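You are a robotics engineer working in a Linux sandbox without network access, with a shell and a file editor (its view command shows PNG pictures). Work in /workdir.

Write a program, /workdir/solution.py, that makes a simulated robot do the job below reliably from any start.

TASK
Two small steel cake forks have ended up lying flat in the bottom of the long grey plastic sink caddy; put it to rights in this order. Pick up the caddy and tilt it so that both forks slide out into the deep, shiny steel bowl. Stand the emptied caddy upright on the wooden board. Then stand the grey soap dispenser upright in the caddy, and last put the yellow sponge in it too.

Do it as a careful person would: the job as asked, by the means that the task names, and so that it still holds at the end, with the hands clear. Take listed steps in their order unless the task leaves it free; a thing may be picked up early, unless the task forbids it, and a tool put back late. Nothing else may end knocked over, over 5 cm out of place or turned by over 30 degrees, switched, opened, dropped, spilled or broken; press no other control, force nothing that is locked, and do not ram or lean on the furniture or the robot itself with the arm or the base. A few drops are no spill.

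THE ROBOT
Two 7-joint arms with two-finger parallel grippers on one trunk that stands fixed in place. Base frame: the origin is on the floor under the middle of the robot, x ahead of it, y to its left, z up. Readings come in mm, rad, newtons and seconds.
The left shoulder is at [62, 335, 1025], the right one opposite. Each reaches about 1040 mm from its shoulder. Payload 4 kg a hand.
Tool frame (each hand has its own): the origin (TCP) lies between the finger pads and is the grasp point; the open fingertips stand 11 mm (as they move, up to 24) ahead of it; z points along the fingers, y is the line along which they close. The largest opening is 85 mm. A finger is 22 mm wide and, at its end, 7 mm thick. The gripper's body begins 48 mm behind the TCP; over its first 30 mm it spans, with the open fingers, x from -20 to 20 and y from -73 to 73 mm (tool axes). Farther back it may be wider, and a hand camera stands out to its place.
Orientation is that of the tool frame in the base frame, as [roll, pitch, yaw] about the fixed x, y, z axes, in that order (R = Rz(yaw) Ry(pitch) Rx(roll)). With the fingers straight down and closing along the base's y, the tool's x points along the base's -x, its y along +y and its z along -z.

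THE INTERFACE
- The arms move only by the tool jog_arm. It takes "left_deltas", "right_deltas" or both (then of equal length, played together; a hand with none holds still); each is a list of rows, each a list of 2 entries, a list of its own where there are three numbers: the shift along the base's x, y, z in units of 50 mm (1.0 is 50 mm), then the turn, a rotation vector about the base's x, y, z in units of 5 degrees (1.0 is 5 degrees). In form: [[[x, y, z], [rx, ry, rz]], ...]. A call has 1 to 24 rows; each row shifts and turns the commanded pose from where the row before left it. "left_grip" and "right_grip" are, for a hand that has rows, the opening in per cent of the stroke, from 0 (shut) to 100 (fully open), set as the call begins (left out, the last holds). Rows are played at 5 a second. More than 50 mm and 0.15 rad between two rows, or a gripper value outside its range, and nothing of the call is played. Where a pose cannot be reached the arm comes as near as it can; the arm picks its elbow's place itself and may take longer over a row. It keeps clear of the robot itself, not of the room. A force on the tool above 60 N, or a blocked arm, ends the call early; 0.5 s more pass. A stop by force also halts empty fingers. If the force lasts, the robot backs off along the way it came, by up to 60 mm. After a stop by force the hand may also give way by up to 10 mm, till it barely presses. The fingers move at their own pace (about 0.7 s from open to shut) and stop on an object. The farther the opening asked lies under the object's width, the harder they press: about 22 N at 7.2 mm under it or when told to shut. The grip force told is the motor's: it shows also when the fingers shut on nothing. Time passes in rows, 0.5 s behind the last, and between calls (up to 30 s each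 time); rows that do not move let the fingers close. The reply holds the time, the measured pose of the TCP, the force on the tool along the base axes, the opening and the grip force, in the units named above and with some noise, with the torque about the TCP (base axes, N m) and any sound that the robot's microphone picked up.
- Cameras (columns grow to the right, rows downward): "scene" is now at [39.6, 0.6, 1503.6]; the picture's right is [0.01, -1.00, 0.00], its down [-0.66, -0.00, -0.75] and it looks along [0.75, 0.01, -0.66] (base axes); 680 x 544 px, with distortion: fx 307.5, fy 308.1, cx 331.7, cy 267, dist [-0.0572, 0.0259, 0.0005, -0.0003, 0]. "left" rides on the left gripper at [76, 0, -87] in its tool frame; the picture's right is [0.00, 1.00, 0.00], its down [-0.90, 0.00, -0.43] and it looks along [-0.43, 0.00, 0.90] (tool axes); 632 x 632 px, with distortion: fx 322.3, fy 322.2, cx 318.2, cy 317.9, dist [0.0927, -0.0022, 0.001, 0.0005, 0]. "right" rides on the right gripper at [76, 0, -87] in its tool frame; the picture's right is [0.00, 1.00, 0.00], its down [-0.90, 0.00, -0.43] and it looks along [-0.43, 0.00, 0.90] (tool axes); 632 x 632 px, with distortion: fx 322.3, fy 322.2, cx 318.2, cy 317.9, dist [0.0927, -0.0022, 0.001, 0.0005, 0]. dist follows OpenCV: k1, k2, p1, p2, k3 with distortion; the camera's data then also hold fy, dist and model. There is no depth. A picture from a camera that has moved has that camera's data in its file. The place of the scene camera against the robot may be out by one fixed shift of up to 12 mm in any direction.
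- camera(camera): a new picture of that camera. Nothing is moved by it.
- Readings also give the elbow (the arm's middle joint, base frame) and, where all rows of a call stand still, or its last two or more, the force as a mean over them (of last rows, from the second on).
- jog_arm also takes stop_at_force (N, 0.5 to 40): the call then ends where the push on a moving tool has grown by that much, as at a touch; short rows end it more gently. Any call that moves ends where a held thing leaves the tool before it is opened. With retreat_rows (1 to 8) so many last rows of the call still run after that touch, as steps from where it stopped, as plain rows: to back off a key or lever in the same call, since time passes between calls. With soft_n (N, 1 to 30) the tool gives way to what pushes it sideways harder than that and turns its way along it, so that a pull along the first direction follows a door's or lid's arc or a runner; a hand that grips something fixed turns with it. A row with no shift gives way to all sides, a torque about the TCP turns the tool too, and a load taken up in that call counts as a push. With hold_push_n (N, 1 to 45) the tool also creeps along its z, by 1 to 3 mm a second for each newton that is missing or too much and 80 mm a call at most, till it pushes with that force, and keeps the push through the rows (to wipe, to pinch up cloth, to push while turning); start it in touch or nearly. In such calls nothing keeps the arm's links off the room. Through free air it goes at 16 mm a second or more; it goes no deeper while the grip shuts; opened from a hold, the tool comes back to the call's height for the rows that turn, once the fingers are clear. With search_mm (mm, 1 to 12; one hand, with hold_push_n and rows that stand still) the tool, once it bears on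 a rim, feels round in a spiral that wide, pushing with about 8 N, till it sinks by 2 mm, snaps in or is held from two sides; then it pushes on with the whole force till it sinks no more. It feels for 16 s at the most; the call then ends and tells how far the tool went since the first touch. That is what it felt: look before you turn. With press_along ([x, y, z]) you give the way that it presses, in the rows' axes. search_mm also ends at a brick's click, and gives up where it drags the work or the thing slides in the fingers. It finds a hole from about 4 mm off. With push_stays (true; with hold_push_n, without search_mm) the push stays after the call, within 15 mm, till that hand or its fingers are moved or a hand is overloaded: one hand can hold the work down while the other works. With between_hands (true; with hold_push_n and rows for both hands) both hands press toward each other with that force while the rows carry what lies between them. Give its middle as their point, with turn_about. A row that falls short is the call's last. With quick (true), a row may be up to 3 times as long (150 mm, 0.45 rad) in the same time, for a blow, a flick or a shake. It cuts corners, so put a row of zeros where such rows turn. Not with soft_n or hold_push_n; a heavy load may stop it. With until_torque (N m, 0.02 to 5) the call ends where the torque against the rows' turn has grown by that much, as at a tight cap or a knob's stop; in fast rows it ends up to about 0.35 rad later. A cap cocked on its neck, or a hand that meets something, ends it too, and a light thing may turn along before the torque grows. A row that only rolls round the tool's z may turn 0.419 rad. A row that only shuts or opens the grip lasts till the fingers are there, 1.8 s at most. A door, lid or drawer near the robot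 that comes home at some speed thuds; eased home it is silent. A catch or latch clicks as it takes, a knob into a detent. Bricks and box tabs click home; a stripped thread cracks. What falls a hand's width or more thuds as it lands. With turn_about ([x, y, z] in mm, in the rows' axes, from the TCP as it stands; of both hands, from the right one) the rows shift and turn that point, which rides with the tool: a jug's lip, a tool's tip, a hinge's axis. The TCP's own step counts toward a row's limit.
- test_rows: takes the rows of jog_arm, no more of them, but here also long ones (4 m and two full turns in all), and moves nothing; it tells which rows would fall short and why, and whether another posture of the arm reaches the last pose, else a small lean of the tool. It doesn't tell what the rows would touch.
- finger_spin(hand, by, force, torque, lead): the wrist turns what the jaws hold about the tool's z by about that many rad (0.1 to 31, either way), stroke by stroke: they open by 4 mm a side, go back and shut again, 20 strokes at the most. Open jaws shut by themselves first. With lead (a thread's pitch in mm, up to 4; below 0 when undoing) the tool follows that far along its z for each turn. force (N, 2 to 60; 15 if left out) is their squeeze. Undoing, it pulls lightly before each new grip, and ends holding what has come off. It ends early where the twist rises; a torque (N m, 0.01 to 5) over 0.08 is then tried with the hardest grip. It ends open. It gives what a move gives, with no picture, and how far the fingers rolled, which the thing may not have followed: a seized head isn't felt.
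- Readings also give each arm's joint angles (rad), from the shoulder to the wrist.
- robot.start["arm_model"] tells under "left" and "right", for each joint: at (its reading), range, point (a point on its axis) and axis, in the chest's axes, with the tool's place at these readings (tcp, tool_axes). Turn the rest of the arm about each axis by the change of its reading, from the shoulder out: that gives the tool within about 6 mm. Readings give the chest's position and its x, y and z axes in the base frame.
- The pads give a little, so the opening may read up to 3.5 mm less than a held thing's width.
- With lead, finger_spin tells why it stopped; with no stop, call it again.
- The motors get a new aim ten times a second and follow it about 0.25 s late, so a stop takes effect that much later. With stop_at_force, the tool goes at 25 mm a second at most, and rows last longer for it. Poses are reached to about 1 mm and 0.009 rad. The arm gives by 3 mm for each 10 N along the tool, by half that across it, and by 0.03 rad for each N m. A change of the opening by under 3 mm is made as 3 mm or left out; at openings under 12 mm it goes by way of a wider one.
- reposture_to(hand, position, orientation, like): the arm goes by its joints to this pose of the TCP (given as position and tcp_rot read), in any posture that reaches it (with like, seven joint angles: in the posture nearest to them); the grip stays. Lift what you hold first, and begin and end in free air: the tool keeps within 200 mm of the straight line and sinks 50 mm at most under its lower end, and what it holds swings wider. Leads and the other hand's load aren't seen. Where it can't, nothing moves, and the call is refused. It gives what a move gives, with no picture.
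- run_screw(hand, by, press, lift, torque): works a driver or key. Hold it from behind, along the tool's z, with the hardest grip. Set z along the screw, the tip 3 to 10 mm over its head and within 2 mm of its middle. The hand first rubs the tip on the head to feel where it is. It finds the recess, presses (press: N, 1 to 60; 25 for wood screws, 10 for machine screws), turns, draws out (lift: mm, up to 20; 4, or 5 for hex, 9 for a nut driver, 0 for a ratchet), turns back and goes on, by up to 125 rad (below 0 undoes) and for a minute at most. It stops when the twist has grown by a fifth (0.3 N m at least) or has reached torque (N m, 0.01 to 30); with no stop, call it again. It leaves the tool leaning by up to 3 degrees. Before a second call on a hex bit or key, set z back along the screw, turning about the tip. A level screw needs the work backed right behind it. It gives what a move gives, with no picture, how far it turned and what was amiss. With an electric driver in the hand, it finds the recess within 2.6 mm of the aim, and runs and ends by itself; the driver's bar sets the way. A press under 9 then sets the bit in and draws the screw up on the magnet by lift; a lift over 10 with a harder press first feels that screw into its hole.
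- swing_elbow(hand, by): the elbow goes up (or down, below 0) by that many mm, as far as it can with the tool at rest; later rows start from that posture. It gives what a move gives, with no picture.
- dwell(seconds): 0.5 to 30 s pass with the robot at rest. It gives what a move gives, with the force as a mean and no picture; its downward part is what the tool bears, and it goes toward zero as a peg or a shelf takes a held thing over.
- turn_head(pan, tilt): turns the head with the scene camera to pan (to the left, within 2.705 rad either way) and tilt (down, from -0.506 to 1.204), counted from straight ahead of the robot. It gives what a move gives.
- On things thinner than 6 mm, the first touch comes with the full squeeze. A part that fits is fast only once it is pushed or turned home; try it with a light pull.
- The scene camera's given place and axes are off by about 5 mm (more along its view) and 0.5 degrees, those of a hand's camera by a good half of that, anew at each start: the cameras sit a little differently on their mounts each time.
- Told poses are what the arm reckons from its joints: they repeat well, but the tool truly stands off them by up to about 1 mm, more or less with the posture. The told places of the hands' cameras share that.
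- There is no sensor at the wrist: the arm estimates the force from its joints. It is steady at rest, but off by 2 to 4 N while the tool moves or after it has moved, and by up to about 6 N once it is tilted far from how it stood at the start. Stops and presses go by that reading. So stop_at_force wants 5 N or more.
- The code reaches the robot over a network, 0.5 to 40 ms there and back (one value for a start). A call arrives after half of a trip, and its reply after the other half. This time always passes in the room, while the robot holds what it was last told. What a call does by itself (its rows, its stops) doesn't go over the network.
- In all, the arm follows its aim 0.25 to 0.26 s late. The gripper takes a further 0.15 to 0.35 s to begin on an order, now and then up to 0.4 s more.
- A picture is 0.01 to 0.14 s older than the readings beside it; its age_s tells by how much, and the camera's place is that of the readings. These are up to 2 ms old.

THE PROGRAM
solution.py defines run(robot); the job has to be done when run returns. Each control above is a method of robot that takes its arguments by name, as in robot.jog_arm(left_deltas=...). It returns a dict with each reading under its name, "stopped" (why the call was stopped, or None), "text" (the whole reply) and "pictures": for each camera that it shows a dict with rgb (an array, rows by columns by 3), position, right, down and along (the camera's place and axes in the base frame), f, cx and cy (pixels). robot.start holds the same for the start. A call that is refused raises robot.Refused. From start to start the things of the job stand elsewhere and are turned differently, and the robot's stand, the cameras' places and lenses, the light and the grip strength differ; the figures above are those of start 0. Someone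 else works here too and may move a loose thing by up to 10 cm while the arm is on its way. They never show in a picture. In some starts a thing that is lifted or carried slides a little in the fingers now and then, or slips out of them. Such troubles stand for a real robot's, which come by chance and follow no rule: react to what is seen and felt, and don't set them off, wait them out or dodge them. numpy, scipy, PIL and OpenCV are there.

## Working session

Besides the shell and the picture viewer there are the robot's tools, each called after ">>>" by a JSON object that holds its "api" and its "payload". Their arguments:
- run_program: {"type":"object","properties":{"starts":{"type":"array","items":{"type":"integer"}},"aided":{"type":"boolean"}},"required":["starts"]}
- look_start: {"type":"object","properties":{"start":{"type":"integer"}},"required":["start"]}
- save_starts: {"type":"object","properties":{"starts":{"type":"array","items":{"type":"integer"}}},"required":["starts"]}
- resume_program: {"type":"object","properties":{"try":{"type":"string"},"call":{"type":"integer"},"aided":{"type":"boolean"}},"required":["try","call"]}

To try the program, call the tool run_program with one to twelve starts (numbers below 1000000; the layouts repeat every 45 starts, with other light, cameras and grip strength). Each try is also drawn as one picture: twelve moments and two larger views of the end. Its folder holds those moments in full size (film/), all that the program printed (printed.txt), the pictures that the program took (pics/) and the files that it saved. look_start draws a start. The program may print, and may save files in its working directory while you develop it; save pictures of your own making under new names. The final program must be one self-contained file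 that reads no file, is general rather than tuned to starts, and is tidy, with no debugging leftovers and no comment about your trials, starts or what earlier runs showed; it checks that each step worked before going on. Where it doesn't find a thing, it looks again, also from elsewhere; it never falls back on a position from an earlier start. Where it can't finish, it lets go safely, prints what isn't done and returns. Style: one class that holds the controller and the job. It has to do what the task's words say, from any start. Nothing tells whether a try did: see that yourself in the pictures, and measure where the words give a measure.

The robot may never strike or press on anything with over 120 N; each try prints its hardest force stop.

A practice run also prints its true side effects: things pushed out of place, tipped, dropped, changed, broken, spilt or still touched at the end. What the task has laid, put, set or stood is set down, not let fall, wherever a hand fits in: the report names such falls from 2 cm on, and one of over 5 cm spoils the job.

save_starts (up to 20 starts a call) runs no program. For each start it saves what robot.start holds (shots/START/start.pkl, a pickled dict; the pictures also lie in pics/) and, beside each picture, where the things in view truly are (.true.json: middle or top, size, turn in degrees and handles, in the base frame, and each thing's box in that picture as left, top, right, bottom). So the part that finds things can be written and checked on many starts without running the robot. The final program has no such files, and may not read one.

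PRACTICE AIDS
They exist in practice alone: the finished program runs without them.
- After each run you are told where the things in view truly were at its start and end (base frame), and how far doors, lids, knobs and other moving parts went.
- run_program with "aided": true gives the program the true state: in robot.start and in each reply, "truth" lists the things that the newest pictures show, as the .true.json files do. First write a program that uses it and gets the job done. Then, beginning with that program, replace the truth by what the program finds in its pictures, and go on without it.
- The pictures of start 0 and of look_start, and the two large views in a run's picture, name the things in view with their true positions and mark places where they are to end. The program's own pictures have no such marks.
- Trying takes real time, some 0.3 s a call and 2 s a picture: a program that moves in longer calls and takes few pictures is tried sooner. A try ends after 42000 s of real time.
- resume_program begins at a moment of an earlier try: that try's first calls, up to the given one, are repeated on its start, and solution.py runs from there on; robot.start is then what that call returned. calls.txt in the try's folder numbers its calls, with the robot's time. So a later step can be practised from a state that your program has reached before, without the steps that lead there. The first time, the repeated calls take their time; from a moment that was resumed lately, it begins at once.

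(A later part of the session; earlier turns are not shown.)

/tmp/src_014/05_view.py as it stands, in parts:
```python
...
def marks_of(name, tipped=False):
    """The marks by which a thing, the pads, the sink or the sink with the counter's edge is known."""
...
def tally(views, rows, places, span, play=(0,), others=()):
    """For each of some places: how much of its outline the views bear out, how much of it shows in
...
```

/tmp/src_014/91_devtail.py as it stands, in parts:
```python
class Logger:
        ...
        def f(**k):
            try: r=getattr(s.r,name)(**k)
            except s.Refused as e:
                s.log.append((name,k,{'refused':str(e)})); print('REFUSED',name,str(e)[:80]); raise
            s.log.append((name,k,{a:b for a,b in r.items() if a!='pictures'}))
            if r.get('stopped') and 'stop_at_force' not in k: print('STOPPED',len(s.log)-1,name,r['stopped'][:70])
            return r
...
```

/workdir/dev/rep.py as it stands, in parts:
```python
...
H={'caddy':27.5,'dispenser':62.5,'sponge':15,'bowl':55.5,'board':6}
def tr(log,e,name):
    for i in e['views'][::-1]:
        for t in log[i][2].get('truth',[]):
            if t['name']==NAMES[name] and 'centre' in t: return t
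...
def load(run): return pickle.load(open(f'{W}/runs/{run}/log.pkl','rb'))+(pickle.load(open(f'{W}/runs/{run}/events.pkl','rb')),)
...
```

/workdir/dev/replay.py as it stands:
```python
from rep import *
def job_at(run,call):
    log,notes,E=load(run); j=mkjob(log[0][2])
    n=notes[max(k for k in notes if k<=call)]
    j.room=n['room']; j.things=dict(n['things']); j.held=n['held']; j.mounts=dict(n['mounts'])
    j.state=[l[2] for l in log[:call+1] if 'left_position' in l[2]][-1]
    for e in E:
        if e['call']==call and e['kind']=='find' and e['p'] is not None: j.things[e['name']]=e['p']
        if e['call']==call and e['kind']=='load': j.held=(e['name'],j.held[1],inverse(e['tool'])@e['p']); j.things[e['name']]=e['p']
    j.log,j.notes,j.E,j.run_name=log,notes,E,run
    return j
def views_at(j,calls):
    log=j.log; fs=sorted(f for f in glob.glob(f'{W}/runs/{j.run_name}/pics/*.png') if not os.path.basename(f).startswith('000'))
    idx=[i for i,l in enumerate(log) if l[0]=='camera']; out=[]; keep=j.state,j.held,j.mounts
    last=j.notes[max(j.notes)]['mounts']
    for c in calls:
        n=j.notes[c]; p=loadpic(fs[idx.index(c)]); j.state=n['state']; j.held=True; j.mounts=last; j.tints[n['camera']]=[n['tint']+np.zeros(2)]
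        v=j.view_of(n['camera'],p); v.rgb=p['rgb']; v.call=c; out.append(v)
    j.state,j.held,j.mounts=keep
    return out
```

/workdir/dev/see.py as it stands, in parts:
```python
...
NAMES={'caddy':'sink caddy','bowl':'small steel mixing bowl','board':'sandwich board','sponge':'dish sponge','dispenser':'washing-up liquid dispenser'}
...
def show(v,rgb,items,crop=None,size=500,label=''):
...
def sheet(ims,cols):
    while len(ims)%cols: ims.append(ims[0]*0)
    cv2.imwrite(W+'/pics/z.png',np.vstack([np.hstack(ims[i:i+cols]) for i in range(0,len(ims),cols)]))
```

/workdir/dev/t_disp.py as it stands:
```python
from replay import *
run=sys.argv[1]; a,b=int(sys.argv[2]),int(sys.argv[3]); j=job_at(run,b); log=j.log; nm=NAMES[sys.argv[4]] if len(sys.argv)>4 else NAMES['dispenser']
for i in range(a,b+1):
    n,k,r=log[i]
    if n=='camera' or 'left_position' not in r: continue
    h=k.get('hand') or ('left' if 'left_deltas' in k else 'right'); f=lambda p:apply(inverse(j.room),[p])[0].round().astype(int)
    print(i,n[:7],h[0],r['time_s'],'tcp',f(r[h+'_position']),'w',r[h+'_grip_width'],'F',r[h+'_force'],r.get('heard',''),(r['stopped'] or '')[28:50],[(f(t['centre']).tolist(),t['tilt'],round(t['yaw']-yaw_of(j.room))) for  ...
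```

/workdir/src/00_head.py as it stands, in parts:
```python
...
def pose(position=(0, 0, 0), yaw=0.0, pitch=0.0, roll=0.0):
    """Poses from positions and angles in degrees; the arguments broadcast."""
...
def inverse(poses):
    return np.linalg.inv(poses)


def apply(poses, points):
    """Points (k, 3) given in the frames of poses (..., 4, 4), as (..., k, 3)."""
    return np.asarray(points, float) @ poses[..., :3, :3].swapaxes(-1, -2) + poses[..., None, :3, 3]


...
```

>>> {"api": "run_program", "payload": {"starts": [72,73,74,75,76,77,78,79], "aided": true}}

```text
start 72: the program ran to its end; ended at 272 s after 150 calls; force stops 0; side effects: none; picture: runs/016_start72/film.png
truly, at the start (base frame, mm): sink caddy middle [837.0, -70.0, 927.0], turned 137.0 degrees; small steel mixing bowl middle [635.0, 96.0, 956.0], turned 121.0 degrees; cake fork middle [827.0, -80.0, 907.0], turned 137.0 degrees; cake fork middle [846.0, -59.0, 907.0], turned 137.0 degrees; sandwich board middle [663.0, -244.0, 906.0], turned 74.0 degrees; washing-up liquid dispenser middle [731.0, 201.0, 962.0], turned 130.0 degrees; sink caddy top [837.0, -70.0, 906.0], turned 137.0 degrees; dish sponge middle [827.0, -191.0, 915.0]
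truly, at the end (base frame, mm): sink caddy middle [665.0, -243.0, 939.0], turned 74.0 degrees; small steel mixing bowl middle [635.0, 96.0, 956.0], turned 121.0 degrees; cake fork middle [674.0, 87.0, 965.0], turned 179.0 degrees; cake fork middle [680.0, 90.0, 965.0], turned 164.0 degrees; sandwich board middle [663.0, -244.0, 906.0], turned 74.0 degrees; washing-up liquid dispenser middle [650.0, -296.0, 980.0], turned 100.0 degrees; sink caddy top [665.0, -243.0, 918.0], turned 74.0 degrees; dish sponge middle [675.0, -213.0, 933.0]; blue dish cloth middle [252.0, 560.0, 916.0], its own corners [[170.0, 519.0, 901.0], [274.0, 482.0, 902.0], [371.0, 554.0, 901.0], [201.0, 667.0, 924.0]], 51% lying open; soap pump middle [665.0, -293.0, 1072.0], slid to -0.0 (shut 0.0, open 14.0); water glass middle [580.0, -452.0, 963.0], turned -20.0 degrees; black patterned coffee cup middle [378.0, -641.0, 931.0], turned -26.0 degrees; tap spout middle [674.0, 533.0, 1117.0], turned to 0.0 degrees (shut -35.0, open 50.0); glass water jug middle [573.0, -579.0, 1008.0], turned -155.0 degrees; black patterned coffee saucer middle [370.0, -638.0, 908.0], turned -45.0 degrees
truly, parts that move: tap spout turns from -35 (shut) to 50 (open) degrees: 0 at the start, 0 to 0 on the way, 0 at the end; soap pump slides from 0 (shut) to 14 (open) mm: -0 at the start, -0 to -0 on the way, -0 at the end; kitchen tap lever turns from 0 (shut) to 48 (open) degrees: -0 at the start, -0 to -0 on the way, -0 at the end; corner drawer slides from 0 (shut) to 379 (open) mm: 0 at the start, 0 to 0 on the way, 0 at the end

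start 73: the program ran to its end; ended at 294 s after 161 calls; force stops 0; side effects: none; picture: runs/016_start73/film.png
truly, at the start (base frame, mm): sink caddy middle [784.0, 9.0, 927.0], turned 43.0 degrees; small steel mixing bowl middle [709.0, 140.0, 956.0], turned -45.0 degrees; cake fork middle [775.0, 20.0, 907.0], turned 43.0 degrees; cake fork middle [794.0, -1.0, 907.0], turned 43.0 degrees; sandwich board middle [631.0, -206.0, 906.0], turned -36.0 degrees; washing-up liquid dispenser middle [891.0, 419.0, 963.0], turned 171.0 degrees; sink caddy top [784.0, 9.0, 906.0], turned 43.0 degrees; dish sponge middle [827.0, -191.0, 915.0]
truly, at the end (base frame, mm): sink caddy middle [632.0, -204.0, 939.0], turned -36.0 degrees; small steel mixing bowl middle [709.0, 140.0, 956.0], turned -45.0 degrees; cake fork middle [671.0, 117.0, 965.0], turned -176.0 degrees; sandwich board middle [631.0, -206.0, 906.0], turned -36.0 degrees; washing-up liquid dispenser middle [590.0, -168.0, 980.0], turned 141.0 degrees; dish sponge middle [656.0, -222.0, 933.0]; blue dish cloth middle [252.0, 559.0, 916.0], its own corners [[170.0, 519.0, 901.0], [274.0, 482.0, 902.0], [372.0, 554.0, 901.0], [201.0, 667.0, 924.0]], 51% lying open; soap pump middle [600.0, -157.0, 1072.0], slid to -0.0 (shut 0.0, open 14.0); water glass middle [580.0, -453.0, 963.0], turned -20.0 degrees; black patterned coffee cup middle [377.0, -641.0, 931.0], turned -26.0 degrees; tap spout middle [675.0, 533.0, 1117.0], turned to 0.0 degrees (shut -35.0, open 50.0); glass water jug middle [572.0, -580.0, 1008.0], turned -155.0 degrees; black patterned coffee saucer middle [370.0, -638.0, 908.0], turned -45.0 degrees
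truly, parts that move: tap spout turns from -35 (shut) to 50 (open) degrees: 0 at the start, 0 to 0 on the way, 0 at the end; kitchen tap lever turns from 0 (shut) to 48 (open) degrees: -0 at the start, -0 to -0 on the way, -0 at the end; soap pump slides from 0 (shut) to 14 (open) mm: -0 at the start, -0 to -0 on the way, -0 at the end; corner drawer slides from 0 (shut) to 379 (open) mm: 0 at the start, 0 to 0 on the way, 0 at the end

start 74: the program ran to its end; ended at 261 s after 150 calls; force stops 0; side effects: none; picture: runs/016_start74/film.png
truly, at the start (base frame, mm): sink caddy middle [585.0, -605.0, 927.0], turned 18.0 degrees; small steel mixing bowl middle [540.0, -403.0, 956.0], turned -13.0 degrees; cake fork middle [589.0, -619.0, 907.0], turned 18.0 degrees; sandwich board middle [337.0, -638.0, 906.0], turned 86.0 degrees; washing-up liquid dispenser middle [944.0, -270.0, 962.0], turned 96.0 degrees; dish sponge middle [450.0, -720.0, 915.0]; hob spark button middle [555.0, 375.0, 964.0], slid to -0.0 (shut 0.0, open 3.0); front left hob knob middle [635.0, 375.0, 970.0], turned to 0.0 degrees (shut 0.0, open 160.0); blue dish cloth middle [574.0, 217.0, 916.0], its own corners [[487.0, 247.0, 901.0], [535.0, 147.0, 902.0], [654.0, 129.0, 901.0], [614.0, 329.0, 924.0]], 51% lying open; steel soup pot lid middle [655.0, 555.0, 1089.0], turned -90.0 degrees; steel soup pot middle [655.0, 555.0, 1027.0], turned -90.0 degrees; back left hob knob middle [720.0, 375.0, 970.0], turned to 0.0 degrees (shut 0.0, open 160.0)
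truly, at the end (base frame, mm): sink caddy middle [338.0, -640.0, 939.0], turned -93.0 degrees; small steel mixing bowl middle [540.0, -403.0, 956.0], turned -13.0 degrees; cake fork middle [537.0, -386.0, 952.0], turned 67.0 degrees; cake fork middle [567.0, -382.0, 961.0], turned 80.0 degrees; sandwich board middle [337.0, -638.0, 906.0], turned 86.0 degrees; washing-up liquid dispenser middle [342.0, -585.0, 980.0], turned 104.0 degrees; sink caddy top [338.0, -640.0, 918.0], turned -93.0 degrees; dish sponge middle [340.0, -681.0, 933.0]; soap pump middle [357.0, -582.0, 1072.0], slid to -0.0 (shut 0.0, open 14.0); front left hob knob middle [635.0, 375.0, 970.0], turned to 0.0 degrees (shut 0.0, open 160.0); blue dish cloth middle [574.0, 217.0, 916.0], its own corners [[487.0, 247.0, 901.0], [535.0, 147.0, 902.0], [654.0, 129.0, 901.0], [614.0, 329.0, 924.0]], 51% lying open; steel soup pot middle [655.0, 555.0, 1027.0], turned -90.0 degrees; back left hob knob middle [720.0, 375.0, 970.0], turned to 0.0 degrees (shut 0.0, open 160.0)
truly, parts that move: hob spark button slides from 0 (shut) to 3 (open) mm: -0 at the start, -0 to -0 on the way, -0 at the end; front left hob knob turns from 0 (shut) to 160 (open) degrees: 0 at the start, 0 to 0 on the way, 0 at the end; back left hob knob turns from 0 (shut) to 160 (open) degrees: 0 at the start, 0 to 0 on the way, 0 at the end; tap spout turns from -35 (shut) to 50 (open) degrees: 0 at the start, 0 to 0 on the way, 0 at the end; soap pump slides from 0 (shut) to 14 (open) mm: -0 at the start, -0 to -0 on the way, -0 at the end; kitchen tap lever turns from 0 (shut) to 48 (open) degrees: -0 at the start, -0 to -0 on the way, -0 at the end

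start 75: the program ran to its end; ended at 245 s after 145 calls; force stops 0; side effects: none; picture: runs/016_start75/film.png
truly, at the start (base frame, mm): sink caddy middle [574.0, -608.0, 927.0], turned -3.0 degrees; small steel mixing bowl middle [586.0, -395.0, 956.0], turned 7.0 degrees; cake fork middle [575.0, -594.0, 907.0], turned -3.0 degrees; cake fork middle [573.0, -622.0, 907.0], turned -3.0 degrees; sandwich board middle [272.0, -643.0, 906.0], turned 165.0 degrees; washing-up liquid dispenser middle [722.0, -408.0, 962.0], turned 0.0 degrees; dish sponge middle [450.0, -720.0, 915.0]; hob spark button middle [555.0, 375.0, 964.0], slid to -0.0 (shut 0.0, open 3.0); front left hob knob middle [635.0, 375.0, 970.0], turned to 0.0 degrees (shut 0.0, open 160.0); blue dish cloth middle [574.0, 217.0, 916.0], its own corners [[487.0, 247.0, 901.0], [535.0, 147.0, 902.0], [654.0, 129.0, 901.0], [614.0, 329.0, 924.0]], 51% lying open; steel soup pot lid middle [655.0, 555.0, 1089.0], turned -90.0 degrees; steel soup pot middle [655.0, 555.0, 1027.0], turned -90.0 degrees; back left hob knob middle [720.0, 375.0, 970.0], turned to 0.0 degrees (shut 0.0, open 160.0)
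truly, at the end (base frame, mm): sink caddy middle [284.0, -645.0, 939.0], turned -15.0 degrees; small steel mixing bowl middle [588.0, -395.0, 956.0], turned 5.0 degrees; cake fork middle [567.0, -384.0, 954.0], turned -169.0 degrees; cake fork middle [578.0, -383.0, 952.0], turned 138.0 degrees; sandwich board middle [272.0, -643.0, 906.0], turned 165.0 degrees; washing-up liquid dispenser middle [231.0, -628.0, 980.0], turned -71.0 degrees; sink caddy top [284.0, -645.0, 918.0], turned -15.0 degrees; dish sponge middle [309.0, -653.0, 933.0]; soap pump middle [217.0, -633.0, 1072.0], slid to -0.0 (shut 0.0, open 14.0); front left hob knob middle [635.0, 375.0, 970.0], turned to 0.0 degrees (shut 0.0, open 160.0); blue dish cloth middle [574.0, 217.0, 916.0], its own corners [[487.0, 247.0, 901.0], [535.0, 147.0, 902.0], [654.0, 129.0, 901.0], [614.0, 329.0, 924.0]], 51% lying open; steel soup pot middle [655.0, 555.0, 1027.0], turned -90.0 degrees; back left hob knob middle [720.0, 375.0, 970.0], turned to 0.0 degrees (shut 0.0, open 160.0)
truly, parts that move: hob spark button slides from 0 (shut) to 3 (open) mm: -0 at the start, -0 to -0 on the way, -0 at the end; front left hob knob turns from 0 (shut) to 160 (open) degrees: 0 at the start, 0 to 0 on the way, 0 at the end; back left hob knob turns from 0 (shut) to 160 (open) degrees: 0 at the start, 0 to 0 on the way, 0 at the end; soap pump slides from 0 (shut) to 14 (open) mm: -0 at the start, -0 to -0 on the way, -0 at the end; tap spout turns from -35 (shut) to 50 (open) degrees: 0 at the start, 0 to 0 on the way, 0 at the end; kitchen tap lever turns from 0 (shut) to 48 (open) degrees: -0 at the start, -0 to -0 on the way, -0 at the end; corner drawer slides from 0 (shut) to 379 (open) mm: 0 at the start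, 0 to 0 on the way, 0 at the end

start 76: the program ran to its end; ended at 235 s after 143 calls; force stops 0; side effects: none; picture: runs/016_start76/film.png
truly, at the start (base frame, mm): sink caddy middle [477.0, -637.0, 927.0], turned -84.0 degrees; small steel mixing bowl middle [468.0, -363.0, 956.0], turned -93.0 degrees; cake fork middle [491.0, -635.0, 907.0], turned -84.0 degrees; cake fork middle [463.0, -639.0, 907.0], turned -84.0 degrees; sandwich board middle [291.0, -566.0, 906.0], turned -93.0 degrees; washing-up liquid dispenser middle [887.0, -337.0, 963.0], turned -150.0 degrees; sink caddy top [477.0, -637.0, 906.0], turned -84.0 degrees; dish sponge middle [350.0, -720.0, 915.0]; hob spark button middle [455.0, 375.0, 964.0], slid to -0.0 (shut 0.0, open 3.0); front left hob knob middle [535.0, 375.0, 970.0], turned to 0.0 degrees (shut 0.0, open 160.0); blue dish cloth middle [474.0, 217.0, 916.0], its own corners [[387.0, 247.0, 901.0], [435.0, 147.0, 902.0], [554.0, 129.0, 901.0], [514.0, 329.0, 924.0]], 51% lying open; steel soup pot lid middle [555.0, 555.0, 1089.0], turned -90.0 degrees; back left hob knob middle [620.0, 375.0, 970.0], turned to 0.0 degrees (shut 0.0, open 160.0); steel soup pot middle [555.0, 555.0, 1027.0], turned -90.0 degrees; front right hob knob middle [705.0, 375.0, 970.0], turned to 0.0 degrees (shut 0.0, open 160.0); hob drawer middle [576.0, 379.0, 764.0], slid to 0.0 (shut 0.0, open 379.0)
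truly, at the end (base frame, mm): sink caddy middle [293.0, -573.0, 939.0], turned -93.0 degrees; small steel mixing bowl middle [468.0, -363.0, 956.0], turned -93.0 degrees; cake fork middle [475.0, -382.0, 954.0], turned -31.0 degrees; cake fork middle [453.0, -363.0, 952.0], turned -154.0 degrees; sandwich board middle [291.0, -566.0, 906.0], turned -93.0 degrees; washing-up liquid dispenser middle [297.0, -518.0, 980.0], turned -134.0 degrees; sink caddy top [293.0, -573.0, 918.0], turned -93.0 degrees; dish sponge middle [288.0, -612.0, 933.0]; soap pump middle [286.0, -507.0, 1072.0], slid to -0.0 (shut 0.0, open 14.0); hob spark button middle [455.0, 375.0, 964.0], slid to -0.0 (shut 0.0, open 3.0); steel soup pot lid middle [555.0, 555.0, 1089.0], turned -90.0 degrees; front left hob knob middle [535.0, 375.0, 970.0], turned to 0.0 degrees (shut 0.0, open 160.0); steel soup pot middle [555.0, 555.0, 1027.0], turned -90.0 degrees; back left hob knob middle [620.0, 375.0, 970.0], turned to 0.0 degrees (shut 0.0, open 160.0); blue dish cloth middle [474.0, 217.0, 916.0], its own corners [[387.0, 247.0, 901.0], [435.0, 147.0, 902.0], [554.0, 129.0, 901.0], [514.0, 329.0, 924.0]], 51% lying open; front right hob knob middle [705.0, 375.0, 970.0], turned to 0.0 degrees (shut 0.0, open 160.0)
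truly, parts that move: hob spark button slides from 0 (shut) to 3 (open) mm: -0 at the start, -0 to -0 on the way, -0 at the end; front left hob knob turns from 0 (shut) to 160 (open) degrees: 0 at the start, 0 to 0 on the way, 0 at the end; back left hob knob turns from 0 (shut) to 160 (open) degrees: 0 at the start, 0 to 0 on the way, 0 at the end; front right hob knob turns from 0 (shut) to 160 (open) degrees: 0 at the start, 0 to 0 on the way, 0 at the end; hob drawer slides from 0 (shut) to 379 (open) mm: 0 at the start, 0 to 0 on the way, 0 at the end; tap spout turns from -35 (shut) to 50 (open) degrees: 0 at the start, 0 to 0 on the way, 0 at the end; soap pump slides from 0 (shut) to 14 (open) mm: -0 at the start, -0 to -0 on the way, -0 at the end; front right flame sensor slides from 0 (shut) to 4 (open) mm: -0 at the start, -0 to -0 on the way, -0 at the end

start 77: the program ran to its end; ended at 272 s after 152 calls; force stops 0; side effects: none; picture: runs/016_start77/film.png
truly, at the start (base frame, mm): sink caddy middle [386.0, -634.0, 927.0], turned -12.0 degrees; small steel mixing bowl middle [344.0, -473.0, 956.0], turned -8.0 degrees; cake fork middle [389.0, -620.0, 907.0], turned -12.0 degrees; cake fork middle [383.0, -648.0, 907.0], turned -12.0 degrees; sandwich board middle [102.0, -617.0, 906.0], turned 29.0 degrees; washing-up liquid dispenser middle [779.0, -394.0, 962.0], turned 14.0 degrees; sink caddy top [386.0, -634.0, 906.0], turned -12.0 degrees; dish sponge middle [250.0, -720.0, 915.0]; hob spark button middle [355.0, 375.0, 964.0], slid to -0.0 (shut 0.0, open 3.0); front left hob knob middle [435.0, 375.0, 970.0], turned to 0.0 degrees (shut 0.0, open 160.0); back left hob knob middle [520.0, 375.0, 970.0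], turned to 0.0 degrees (shut 0.0, open 160.0); steel soup pot lid middle [455.0, 555.0, 1089.0], turned -90.0 degrees; blue dish cloth middle [374.0, 217.0, 916.0], its own corners [[287.0, 247.0, 901.0], [335.0, 147.0, 902.0], [454.0, 129.0, 901.0], [414.0, 329.0, 924.0]], 51% lying open; steel soup pot middle [455.0, 555.0, 1027.0], turned -90.0 degrees; front right hob knob middle [605.0, 375.0, 970.0], turned to 0.0 degrees (shut 0.0, open 160.0); back right hob knob middle [690.0, 375.0, 970.0], turned to 0.0 degrees (shut 0.0, open 160.0)
truly, at the end (base frame, mm): sink caddy middle [105.0, -617.0, 939.0], turned -1.0 degrees; small steel mixing bowl middle [344.0, -473.0, 956.0], turned -8.0 degrees; cake fork middle [333.0, -458.0, 953.0], turned 95.0 degrees; cake fork middle [353.0, -456.0, 953.0], turned 92.0 degrees; sandwich board middle [102.0, -617.0, 906.0], turned 29.0 degrees; washing-up liquid dispenser middle [50.0, -615.0, 980.0], turned -152.0 degrees; sink caddy top [105.0, -617.0, 918.0], turned -1.0 degrees; dish sponge middle [134.0, -618.0, 933.0]; front left hob knob middle [435.0, 375.0, 970.0], turned to 0.0 degrees (shut 0.0, open 160.0); hob spark button middle [355.0, 375.0, 964.0], slid to -0.0 (shut 0.0, open 3.0); back left hob knob middle [520.0, 375.0, 970.0], turned to 0.0 degrees (shut 0.0, open 160.0); steel soup pot middle [455.0, 555.0, 1027.0], turned -90.0 degrees; serving spoon middle [580.0, -521.0, 1005.0], turned 119.0 degrees; front right hob knob middle [605.0, 375.0, 970.0], turned to 0.0 degrees (shut 0.0, open 160.0); blue dish cloth middle [374.0, 217.0, 916.0], its own corners [[287.0, 247.0, 901.0], [335.0, 147.0, 902.0], [454.0, 129.0, 901.0], [414.0, 329.0, 924.0]], 51% lying open; serving spoon middle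 [602.0, -556.0, 1003.0], turned -82.0 degrees
truly, parts that move: hob spark button slides from 0 (shut) to 3 (open) mm: -0 at the start, -0 to -0 on the way, -0 at the end; front left hob knob turns from 0 (shut) to 160 (open) degrees: 0 at the start, 0 to 0 on the way, 0 at the end; back left hob knob turns from 0 (shut) to 160 (open) degrees: 0 at the start, 0 to 0 on the way, 0 at the end; front right hob knob turns from 0 (shut) to 160 (open) degrees: 0 at the start, 0 to 0 on the way, 0 at the end; back right hob knob turns from 0 (shut) to 160 (open) degrees: 0 at the start, 0 to 0 on the way, 0 at the end; tap spout turns from -35 (shut) to 50 (open) degrees: 0 at the start, 0 to 0 on the way, 0 at the end; soap pump slides from 0 (shut) to 14 (open) mm: -0 at the start, -0 to -0 on the way, -0 at the end; kitchen tap lever turns from 0 (shut) to 48 (open) degrees: -0 at the start, -0 to -0 on the way, -0 at the end

start 78: the program ran to its end; ended at 279 s after 155 calls; force stops 0; side effects: none; picture: runs/016_start78/film.png
truly, at the start (base frame, mm): sink caddy middle [840.0, -27.0, 927.0], turned 99.0 degrees; small steel mixing bowl middle [709.0, 140.0, 956.0], turned -45.0 degrees; cake fork middle [854.0, -25.0, 907.0], turned 99.0 degrees; sandwich board middle [625.0, -250.0, 906.0], turned 172.0 degrees; washing-up liquid dispenser middle [858.0, 400.0, 963.0], turned -56.0 degrees; sink caddy top [840.0, -27.0, 906.0], turned 99.0 degrees; dish sponge middle [827.0, -191.0, 915.0]
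truly, at the end (base frame, mm): sink caddy middle [632.0, -245.0, 939.0], turned -9.0 degrees; small steel mixing bowl middle [709.0, 140.0, 956.0], turned -45.0 degrees; cake fork middle [712.0, 154.0, 952.0], turned 71.0 degrees; sandwich board middle [625.0, -250.0, 906.0], turned 172.0 degrees; washing-up liquid dispenser middle [578.0, -235.0, 980.0], turned -67.0 degrees; sink caddy top [632.0, -245.0, 918.0], turned -9.0 degrees; dish sponge middle [680.0, -251.0, 933.0]; soap pump middle [564.0, -241.0, 1072.0], slid to -0.0 (shut 0.0, open 14.0); blue dish cloth middle [252.0, 559.0, 916.0], its own corners [[170.0, 519.0, 901.0], [274.0, 482.0, 902.0], [372.0, 554.0, 901.0], [201.0, 667.0, 924.0]], 51% lying open; water glass middle [580.0, -453.0, 963.0], turned -20.0 degrees; black patterned coffee cup middle [377.0, -641.0, 931.0], turned -26.0 degrees; tap spout middle [675.0, 533.0, 1117.0], turned to 0.0 degrees (shut -35.0, open 50.0); glass water jug middle [572.0, -580.0, 1008.0], turned -155.0 degrees; black patterned coffee saucer middle [370.0, -638.0, 908.0], turned -45.0 degrees
truly, parts that move: tap spout turns from -35 (shut) to 50 (open) degrees: 0 at the start, 0 to 0 on the way, 0 at the end; soap pump slides from 0 (shut) to 14 (open) mm: -0 at the start, -0 to -0 on the way, -0 at the end; kitchen tap lever turns from 0 (shut) to 48 (open) degrees: -0 at the start, -0 to -0 on the way, -0 at the end; plate wall cupboard door turns from 0 (shut) to 92 (open) degrees: 0 at the start, 0 to 0 on the way, 0 at the end; spice wall cupboard door turns from 0 (shut) to 92 (open) degrees: 0 at the start, 0 to 0 on the way, 0 at the end; corner drawer slides from 0 (shut) to 379 (open) mm: 0 at the start, 0 to 0 on the way, 0 at the end; glass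 wall cupboard door turns from 0 (shut) to 92 (open) degrees: 0 at the start, 0 to 0 on the way, 0 at the end; corner wall cupboard door turns from 0 (shut) to 92 (open) degrees: 0 at the start, 0 to 0 on the way, 0 at the end

start 79: the program ran to its end; ended at 343 s after 203 calls; force stops 0; side effects: none; picture: runs/016_start79/film.png
truly, at the start (base frame, mm): sink caddy middle [347.0, -560.0, 927.0], turned 169.0 degrees; small steel mixing bowl middle [375.0, -377.0, 956.0], turned -77.0 degrees; cake fork middle [344.0, -574.0, 907.0], turned 169.0 degrees; cake fork middle [350.0, -546.0, 907.0], turned 169.0 degrees; sandwich board middle [60.0, -662.0, 906.0], turned -175.0 degrees; washing-up liquid dispenser middle [763.0, -304.0, 963.0], turned 6.0 degrees; sink caddy top [347.0, -560.0, 906.0], turned 169.0 degrees; dish sponge middle [250.0, -720.0, 915.0]; hob spark button middle [355.0, 375.0, 964.0], slid to -0.0 (shut 0.0, open 3.0); front left hob knob middle [435.0, 375.0, 970.0], turned to 0.0 degrees (shut 0.0, open 160.0); back left hob knob middle [520.0, 375.0, 970.0], turned to 0.0 degrees (shut 0.0, open 160.0); steel soup pot lid middle [455.0, 555.0, 1089.0], turned -90.0 degrees; blue dish cloth middle [374.0, 217.0, 916.0], its own corners [[287.0, 247.0, 901.0], [335.0, 147.0, 902.0], [454.0, 129.0, 901.0], [414.0, 329.0, 924.0]], 51% lying open; steel soup pot middle [455.0, 555.0, 1027.0], turned -90.0 degrees; front right hob knob middle [605.0, 375.0, 970.0], turned to 0.0 degrees (shut 0.0, open 160.0); back right hob knob middle [690.0, 375.0, 970.0], turned to 0.0 degrees (shut 0.0, open 160.0)
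truly, at the end (base frame, mm): sink caddy middle [54.0, -664.0, 939.0], turned -159.0 degrees; small steel mixing bowl middle [376.0, -377.0, 956.0], turned -77.0 degrees; cake fork middle [369.0, -389.0, 952.0], turned -130.0 degrees; cake fork middle [355.0, -372.0, 954.0], turned 131.0 degrees; sandwich board middle [60.0, -662.0, 906.0], turned -175.0 degrees; washing-up liquid dispenser middle [107.0, -645.0, 980.0], turned -127.0 degrees; dish sponge middle [27.0, -670.0, 933.0]; front left hob knob middle [435.0, 375.0, 970.0], turned to 0.0 degrees (shut 0.0, open 160.0); hob spark button middle [355.0, 375.0, 964.0], slid to -0.0 (shut 0.0, open 3.0); back left hob knob middle [520.0, 375.0, 970.0], turned to 0.0 degrees (shut 0.0, open 160.0); steel soup pot middle [455.0, 555.0, 1027.0], turned -90.0 degrees; soap pump middle [95.0, -636.0, 1072.0], slid to -0.0 (shut 0.0, open 14.0); serving spoon middle [580.0, -521.0, 1005.0], turned 119.0 degrees; blue dish cloth middle [374.0, 217.0, 916.0], its own corners [[287.0, 247.0, 901.0], [335.0, 147.0, 902.0], [454.0, 129.0, 901.0], [414.0, 329.0, 924.0]], 51% lying open; serving spoon middle [601.0, -556.0, 1003.0], turned -82.0 degrees; serving spoon middle [623.0, -524.0, 1009.0], turned 34.0 degrees
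truly, parts that move: hob spark button slides from 0 (shut) to 3 (open) mm: -0 at the start, -0 to -0 on the way, -0 at the end; front left hob knob turns from 0 (shut) to 160 (open) degrees: 0 at the start, 0 to 0 on the way, 0 at the end; back left hob knob turns from 0 (shut) to 160 (open) degrees: 0 at the start, 0 to 0 on the way, 0 at the end; front right hob knob turns from 0 (shut) to 160 (open) degrees: 0 at the start, 0 to 0 on the way, 0 at the end; back right hob knob turns from 0 (shut) to 160 (open) degrees: 0 at the start, 0 to 0 on the way, 0 at the end; tap spout turns from -35 (shut) to 50 (open) degrees: 0 at the start, 0 to 0 on the way, 0 at the end; kitchen tap lever turns from 0 (shut) to 48 (open) degrees: -0 at the start, -0 to -0 on the way, -0 at the end; soap pump slides from 0 (shut) to 14 (open) mm: -0 at the start, -0 to -0 on the way, -0 at the end
STOPPED 35 jog_arm stopped in row 5 (right hand): the held thing left the tool; the comma
Trying again: the caddy slipped out.
Trying again: the caddy slid in the fingers.
```

```bash
cd /workdir/dev; export OMP_NUM_THREADS=1; cat > judge.py <<'E'
from replay import *
for r in sorted(glob.glob(W+'/runs/'+sys.argv[1]+'*')):
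    run=os.path.basename(r); log,notes,E=load(run); last={}; forks=None
    for i,(n,k,x) in enumerate(log):
        T=x.get('truth',[]); f=[t for t in T if t['name']=='cake fork']
        for t in T:
            if 'centre' in t: last[t['name']]=t
        if len(f)==2: forks=i,f
    b=np.array(last[NAMES['bowl']]['centre']); c=last[NAMES['caddy']]; C=pose(c['centre'],c['yaw']); B=last[NAMES['board']]
    rel=lambda n:apply(inverse(C),[last[NAMES[n]]['centre']])[0].round().astype(int).tolist()
    print(run,'forks@',forks[0],[(round(float(np.hypot(*(f['centre']-b)[:2]))),round(f['centre'][2]-900)) for f in forks[1]],'caddy',round(float(np.hypot(*(np.array(c['centre'])-B['centre'])[:2]))),round((c['yaw']-B['yaw']+90)%180-90),c['tilt'],'disp',rel('dispenser'),last[NAMES['dispenser']]['tilt'],'sponge',rel('sponge'))
E
python judge.py 016; python judge.py 015; python t_disp.py 016_start79 28 44 caddy | cut -c1-170; python rep.py 016 | cut -c1-150
```

```text
016_start72 forks@ 150 [(40, 65), (45, 65)] caddy 2 0 0 disp [-55, 0, 41] 0 sponge [32, -1, -6]
016_start73 forks@ 156 [(17, 52), (44, 65)] caddy 2 0 0 disp [-55, 4, 41] 0 sponge [30, 0, -6]
016_start74 forks@ 150 [(17, 52), (34, 61)] caddy 2 1 0 disp [-55, 1, 41] 0 sponge [41, 4, -6]
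016_start75 forks@ 145 [(24, 54), (16, 52)] caddy 12 0 0 disp [-56, 3, 41] 0 sponge [26, -1, -6]
016_start76 forks@ 143 [(20, 54), (15, 52)] caddy 7 0 0 disp [-55, 1, 41] 0 sponge [39, -3, -6]
016_start77 forks@ 152 [(19, 53), (19, 53)] caddy 3 -30 0 disp [-55, 1, 41] 0 sponge [29, 0, -6]
016_start78 forks@ 155 [(14, 52), (27, 56)] caddy 9 -1 0 disp [-55, 1, 41] 0 sponge [48, 2, -6]
016_start79 forks@ 203 [(14, 52), (22, 54)] caddy 6 16 0 disp [-56, 1, 41] 0 sponge [27, -4, -6]
015_start54 forks@ 192 [(45, 66), (16, 52)] caddy 8 30 0 disp [-57, 2, 41] 0 sponge [31, -2, -6]
015_start63 forks@ 372 [(12, 54), (15, 52)] caddy 1 0 0 disp [-52, -2, 41] 0 sponge [50, 0, -6]
015_start70 forks@ 183 [(40, 65), (43, 65)] caddy 2 0 0 disp [-55, -1, 41] 0 sponge [28, 0, -6]
015_start71 forks@ 277 [(43, 66), (40, 65)] caddy 22 -1 0 disp [61, 7, 41] 0 sponge [-30, 1, -6]
28 jog_arm r 59.8 tcp [  32 -108  943] w 30.4 F [-0.3, -0.7, 1.5]   [([99, -81, 927], 0, 169)]
29 jog_arm r 61.8 tcp [  32 -108  945] w 6.4 F [-0.5, 2.5, 6.0]   [([98, -82, 929], 2, 170)]
30 jog_arm r 63.3 tcp [  33 -108  978] w 6.0 F [-1.0, -1.5, -2.5]   [([99, -84, 960], 4, 169)]
34 jog_arm r 66.2 tcp [  32 -108  978] w 6.0 F [-1.1, -1.7, -2.5]   [([99, -84, 960], 4, 169)]
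35 jog_arm r 67.7 tcp [  32 -109 1076] w 0.0 F [0.0, -1.2, -0.3]  ): the held thing left [([84, -83, 927], 0, 164)]
39 jog_arm r 69.8 tcp [  32 -109 1076] w 28.0 F [-0.4, -0.8, -0.4]   [([84, -83, 927], 0, 164)]
40 jog_arm r 70.8 tcp [  25 -108 1101] w 28.0 F [0.2, 1.3, -0.2]   [([84, -83, 927], 0, 164)]
41 jog_arm r 71.7 tcp [  20 -105 1124] w 28.0 F [-0.9, -0.8, 0.6]   [([84, -83, 927], 0, 164)]
42 jog_arm r 72.6 tcp [  13 -105 1149] w 28.0 F [0.8, -2.2, -0.7]   [([84, -83, 927], 0, 164)]
43 jog_arm r 73.6 tcp [   7 -104 1173] w 28.0 F [-1.0, -0.7, -0.3]   [([84, -83, 927], 0, 164)]
44 jog_arm r 75.9 tcp [   7 -103 1173] w 85.3 F [-1.3, -1.0, -0.8]   [([84, -83, 927], 0, 164)]
== 016_start72 cpu 53
== 016_start73 cpu 48
 146 load    sponge    v3 w=34 good=[27 42 36] seen=29 tilt=1/None err=[ 6  0 -7] before=[ 1 -2 -3] chg=6
== 016_start74 cpu 49
 129 load    sponge    v3 w=34 good=[27 62 68] seen=43 tilt=2/None err=[-5  1  6] before=[ 0  1 -5] chg=12
 136 load    sponge    v3 w=34 good=[75 68 68] seen=81 tilt=2/None err=[-5 -1  6] before=[-5 -1  6] chg=0
 139 lower   gap=-8.1 True
== 016_start75 cpu 49
  38 load    caddy     v3 w=6 good=[138 237 206] seen=200 tilt=77/74 err=[-16   0  13] before=[-2 -2  2] chg=19
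  38 find    bowl      v3 s=0.56 err=[ 0 -1 -1] before=[ 0  2 -1] chg=3
  44 load    caddy     v3 w=6 good=[239 209] seen=426 tilt=88/85 err=[-15  -1  12] before=[-15  -1  12] chg=0
  94 find    caddy     v3 s=0.43 err=[1 1 0] before=[0 0 0] chg=1
 134 lower   gap=-6.7 True
== 016_start76 cpu 44
  72 options sponge n=0 
  80 find    dispenser v1 s=0.55 err=[ 0  0 -1] before=[ 0  0 -1] chg=0
== 016_start77 cpu 49
 117 find    dispenser v4 s=0.49 err=[0 1 0] before=[-1  0  0] chg=2
 142 lower   gap=-6.2 True
 152 find    dispenser v4 s=0.51 err=[0 2 0] before=[-2  0  0] chg=2
 152 find    sponge    v4 s=0.82 err=[-2  2  6] before=[-4 -1  6] chg=3
== 016_start78 cpu 50
  38 load    caddy     v3 w=6 good=[314 426 423] seen=728 tilt=8/4 err=[-3  1 10] before=[-7  3  2] chg=9
  44 load    caddy     v3 w=6 good=[277 290 290] seen=428 tilt=73/74 err=[-3  0  9] before=[-3  0  9] chg=0
  50 load    caddy     v3 w=6 good=[266 336 262] seen=431 tilt=89/89 err=[-4 -1  6] before=[-3  1  9] chg=5
  57 load    caddy     v3 w=6 good=[236 235] seen=379 tilt=118/118 err=[-3 -1  7] before=[-3 -1  7] chg=0
  65 load    caddy     v3 w=6 good=[198 191 203] seen=310 tilt=0/4 err=[-4  0  6] before=[-4  0  6] chg=0
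 143 lower   gap=-6.4 True
== 016_start79 cpu 68
  64 load    caddy     v3 w=6 good=[139 428 438] seen=396 tilt=1/3 err=[7 0 4] before=[ 10   0 -27] chg=31
 151 find    caddy     v3 s=0.50 err=[2 0 0] before=[0 2 0] chg=3
 192 lower   gap=-7.0 True
 203 find    sponge    v4 s=0.79 err=[2 1 8] before=[ 3 -2  8] chg=4
```

```bash
cd /workdir/dev; export OMP_NUM_THREADS=1; cat > t_ld.py <<'E'
from replay import *
ims=[]
for a in sys.argv[1:]:
    run,c=a.split(':'); c=int(c); j=job_at(run,c); e=[e for e in j.E if e['call']==c and e['kind']=='load'][0]
    rows=marks_of(e['name']); V=views_at(j,e['views'])
    for v in V:
        P=np.array([e['prior'],e['p']]); g,s,_=tally([v],rows,P,2.5,(-1.5,1.5)); print(run,v.camera,g.round(),s.round())
        ims.append(show(v,v.rgb,[(rows,e['prior'],(0,255,0)),(rows,e['p'],(0,0,255))],(apply(e['p'],[(0,0,25)])[0],330 if e['name']=='caddy' else 200),480,f'{run} {v.call} {v.camera}'))
sheet(ims,3)
E
python t_ld.py 016_start75:38 016_start74:129 016_start78:38
```

```text
016_start75 scene [0. 0.] [0. 0.]
016_start75 left [0. 0.] [0. 0.]
016_start75 right [138. 237.] [200. 419.]
016_start74 scene [0. 0.] [0. 0.]
016_start74 left [0. 0.] [0. 0.]
016_start74 right [27. 68.] [43. 73.]
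016_start78 scene [ 95. 135.] [202. 197.]
016_start78 left [ 89. 145.] [298. 287.]
016_start78 right [130. 147.] [228. 215.]
```

View /workdir/pics/z.png

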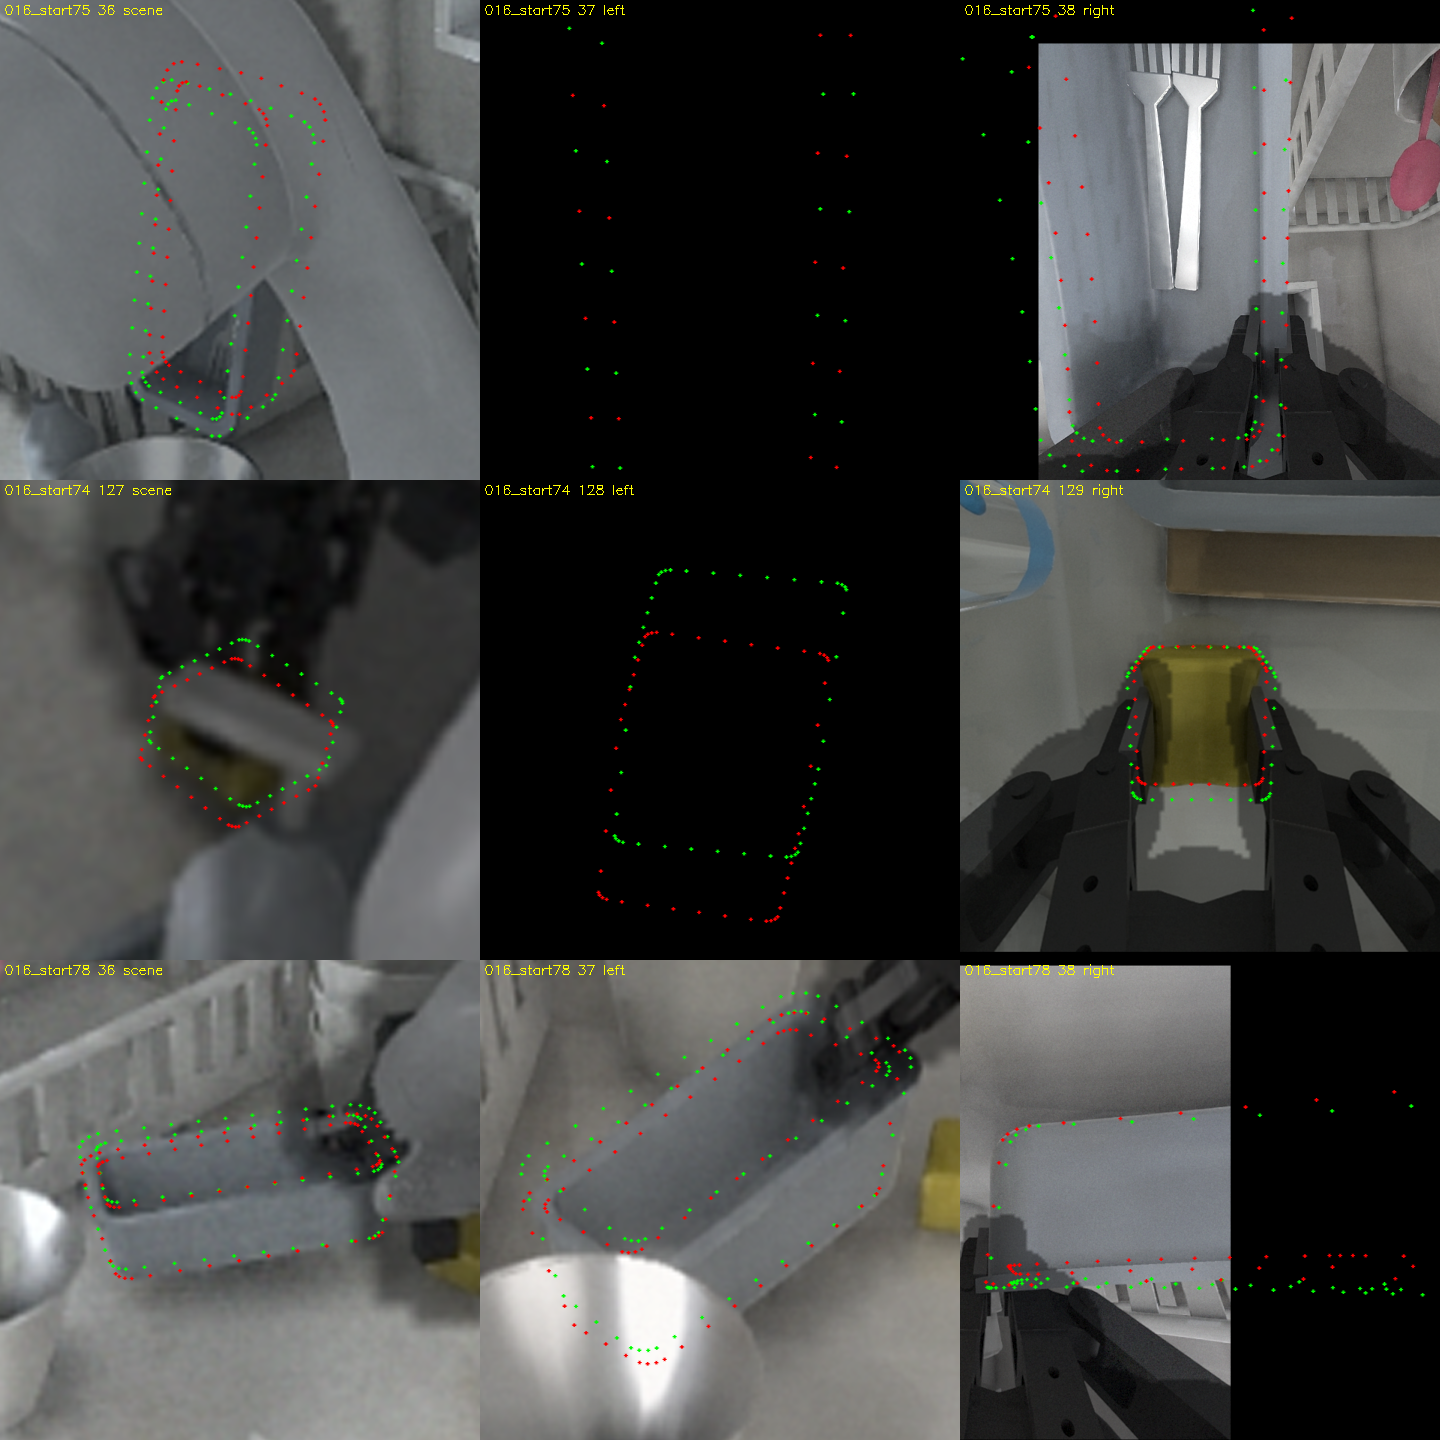

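```bash
cd /workdir/dev; export OMP_NUM_THREADS=1; cat > t_merit.py <<'E'
from replay import *
D=[]
for r in sorted(glob.glob(W+'/runs/01[1-9]*')+glob.glob(W+'/runs/0[2-9]*')):
    run=os.path.basename(r); log,notes,E=load(run)
    for e in E:
        if e['kind']=='load' and e['dbg']:
            t=tr(log,e,e['name'])
            if t is None: continue
            P,g,s=e['dbg']; err=np.linalg.norm(apply(P,[(0,0,H[e['name']])])[:,0]-t['centre'],axis=1)
            chg=np.linalg.norm(apply(P,[(0,0,H[e['name']])])[:,0]-apply(P[0],[(0,0,H[e['name']])]),axis=1)
            D.append((run,e['call'],e['name'],g,s,err,chg))
for name in('caddy','sponge'):
  for f in(.3,.4,.5,.6):
    for b,k in((.05,0),(.1,0),(.05,1),(.05,2)):
        errs=[]
        for run,c,n,g,s,err,chg in D:
            if n!=name: continue
            m=g-f*s-k*chg; m[0]+=5+b*s[0]; errs.append(err[m.argmax()])
        errs=np.array(errs); print(name,f,b,k,len(errs),'mean %.2f'%errs.mean(),'>8',(errs>8).sum(),'>12',(errs>12).sum(),'>16',(errs>16).sum(),'max %.0f'%errs.max())
for run,c,n,g,s,err,chg in D:
    m=g-.3*s; m[0]+=5+.05*s[0]
    if m.argmax() and (err[m.argmax()]>err[0]+3 or err[0]>12): print(run,c,n,g.round(),s.round(),err.round())
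E
python t_merit.py
```

```text
caddy 0.3 0.05 0 219 mean 3.54 >8 17 >12 2 >16 2 max 21
caddy 0.3 0.1 0 219 mean 3.54 >8 16 >12 2 >16 2 max 21
caddy 0.3 0.05 1 219 mean 3.41 >8 15 >12 1 >16 1 max 20
caddy 0.3 0.05 2 219 mean 3.37 >8 15 >12 1 >16 1 max 20
caddy 0.4 0.05 0 219 mean 3.32 >8 12 >12 1 >16 1 max 20
caddy 0.4 0.1 0 219 mean 3.41 >8 14 >12 1 >16 1 max 20
caddy 0.4 0.05 1 219 mean 3.37 >8 14 >12 1 >16 1 max 20
caddy 0.4 0.05 2 219 mean 3.29 >8 13 >12 1 >16 1 max 20
caddy 0.5 0.05 0 219 mean 3.38 >8 13 >12 1 >16 1 max 20
caddy 0.5 0.1 0 219 mean 3.38 >8 14 >12 1 >16 1 max 20
caddy 0.5 0.05 1 219 mean 3.32 >8 12 >12 1 >16 1 max 20
caddy 0.5 0.05 2 219 mean 3.31 >8 13 >12 1 >16 1 max 20
caddy 0.6 0.05 0 219 mean 3.33 >8 12 >12 1 >16 1 max 20
caddy 0.6 0.1 0 219 mean 3.37 >8 14 >12 1 >16 1 max 20
caddy 0.6 0.05 1 219 mean 3.33 >8 12 >12 1 >16 1 max 20
caddy 0.6 0.05 2 219 mean 3.44 >8 13 >12 2 >16 2 max 29
sponge 0.3 0.05 0 74 mean 3.32 >8 2 >12 0 >16 0 max 10
sponge 0.3 0.1 0 74 mean 3.31 >8 2 >12 0 >16 0 max 10
sponge 0.3 0.05 1 74 mean 3.15 >8 0 >12 0 >16 0 max 8
sponge 0.3 0.05 2 74 mean 3.09 >8 0 >12 0 >16 0 max 8
sponge 0.4 0.05 0 74 mean 3.15 >8 0 >12 0 >16 0 max 8
sponge 0.4 0.1 0 74 mean 3.13 >8 0 >12 0 >16 0 max 8
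sponge 0.4 0.05 1 74 mean 3.13 >8 0 >12 0 >16 0 max 8
sponge 0.4 0.05 2 74 mean 3.06 >8 0 >12 0 >16 0 max 8
sponge 0.5 0.05 0 74 mean 3.13 >8 0 >12 0 >16 0 max 8
sponge 0.5 0.1 0 74 mean 3.09 >8 0 >12 0 >16 0 max 8
sponge 0.5 0.05 1 74 mean 3.09 >8 0 >12 0 >16 0 max 8
sponge 0.5 0.05 2 74 mean 3.05 >8 0 >12 0 >16 0 max 8
sponge 0.6 0.05 0 74 mean 3.09 >8 0 >12 0 >16 0 max 8
sponge 0.6 0.1 0 74 mean 3.09 >8 0 >12 0 >16 0 max 8
sponge 0.6 0.05 1 74 mean 3.09 >8 0 >12 0 >16 0 max 8
sponge 0.6 0.05 2 74 mean 3.05 >8 0 >12 0 >16 0 max 8
011_start0 91 dispenser [ 6. 18.] [27. 23.] [3. 9.]
011_start0 98 dispenser [ 5. 48. 48.] [108.  76.  76.] [21.  6.  5.]
011_start1 87 dispenser [ 8. 21. 26.] [45. 51. 56.] [ 3. 10. 13.]
011_start1 94 dispenser [25. 45.] [93. 62.] [13.  3.]
011_start10 100 dispenser [30. 57. 49.] [63. 93. 80.] [4. 7. 7.]
011_start13 98 dispenser [ 0. 15. 62.] [  0.  28. 129.] [14.  5. 58.]
012_start47 149 sponge [32. 50. 52.] [36. 71. 71.] [ 3.  9. 10.]
012_start48 44 caddy [350. 391.] [619. 604.] [2. 6.]
012_start50 62 caddy [171. 221.] [379. 317.] [4. 9.]
012_start51 61 caddy [330. 394. 403.] [562. 639. 631.] [ 3. 12. 10.]
013_start65 41 caddy [216. 258. 255.] [319. 377. 375.] [2. 9. 7.]
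014_start70 40 caddy [246. 363. 366.] [505. 621. 628.] [3. 7. 8.]
015_start54 36 caddy [109. 286. 287.] [275. 474. 475.] [29.  2.  2.]
015_start54 70 caddy [295. 369. 364.] [519. 615. 598.] [ 3. 10. 10.]
015_start63 104 caddy [182. 576. 576.] [593. 855. 856.] [31.  1.  1.]
015_start70 43 caddy [191. 254. 263.] [329. 413. 420.] [2. 5. 6.]
016_start73 146 sponge [27. 42. 36.] [29. 54. 46.] [4. 9. 9.]
016_start75 38 caddy [138. 237. 206.] [200. 419. 378.] [ 3. 21. 24.]
016_start75 51 caddy [268. 312. 305.] [677. 474. 476.] [19.  3.  1.]
016_start79 64 caddy [139. 428. 438.] [396. 686. 717.] [29.  2.  8.]
```

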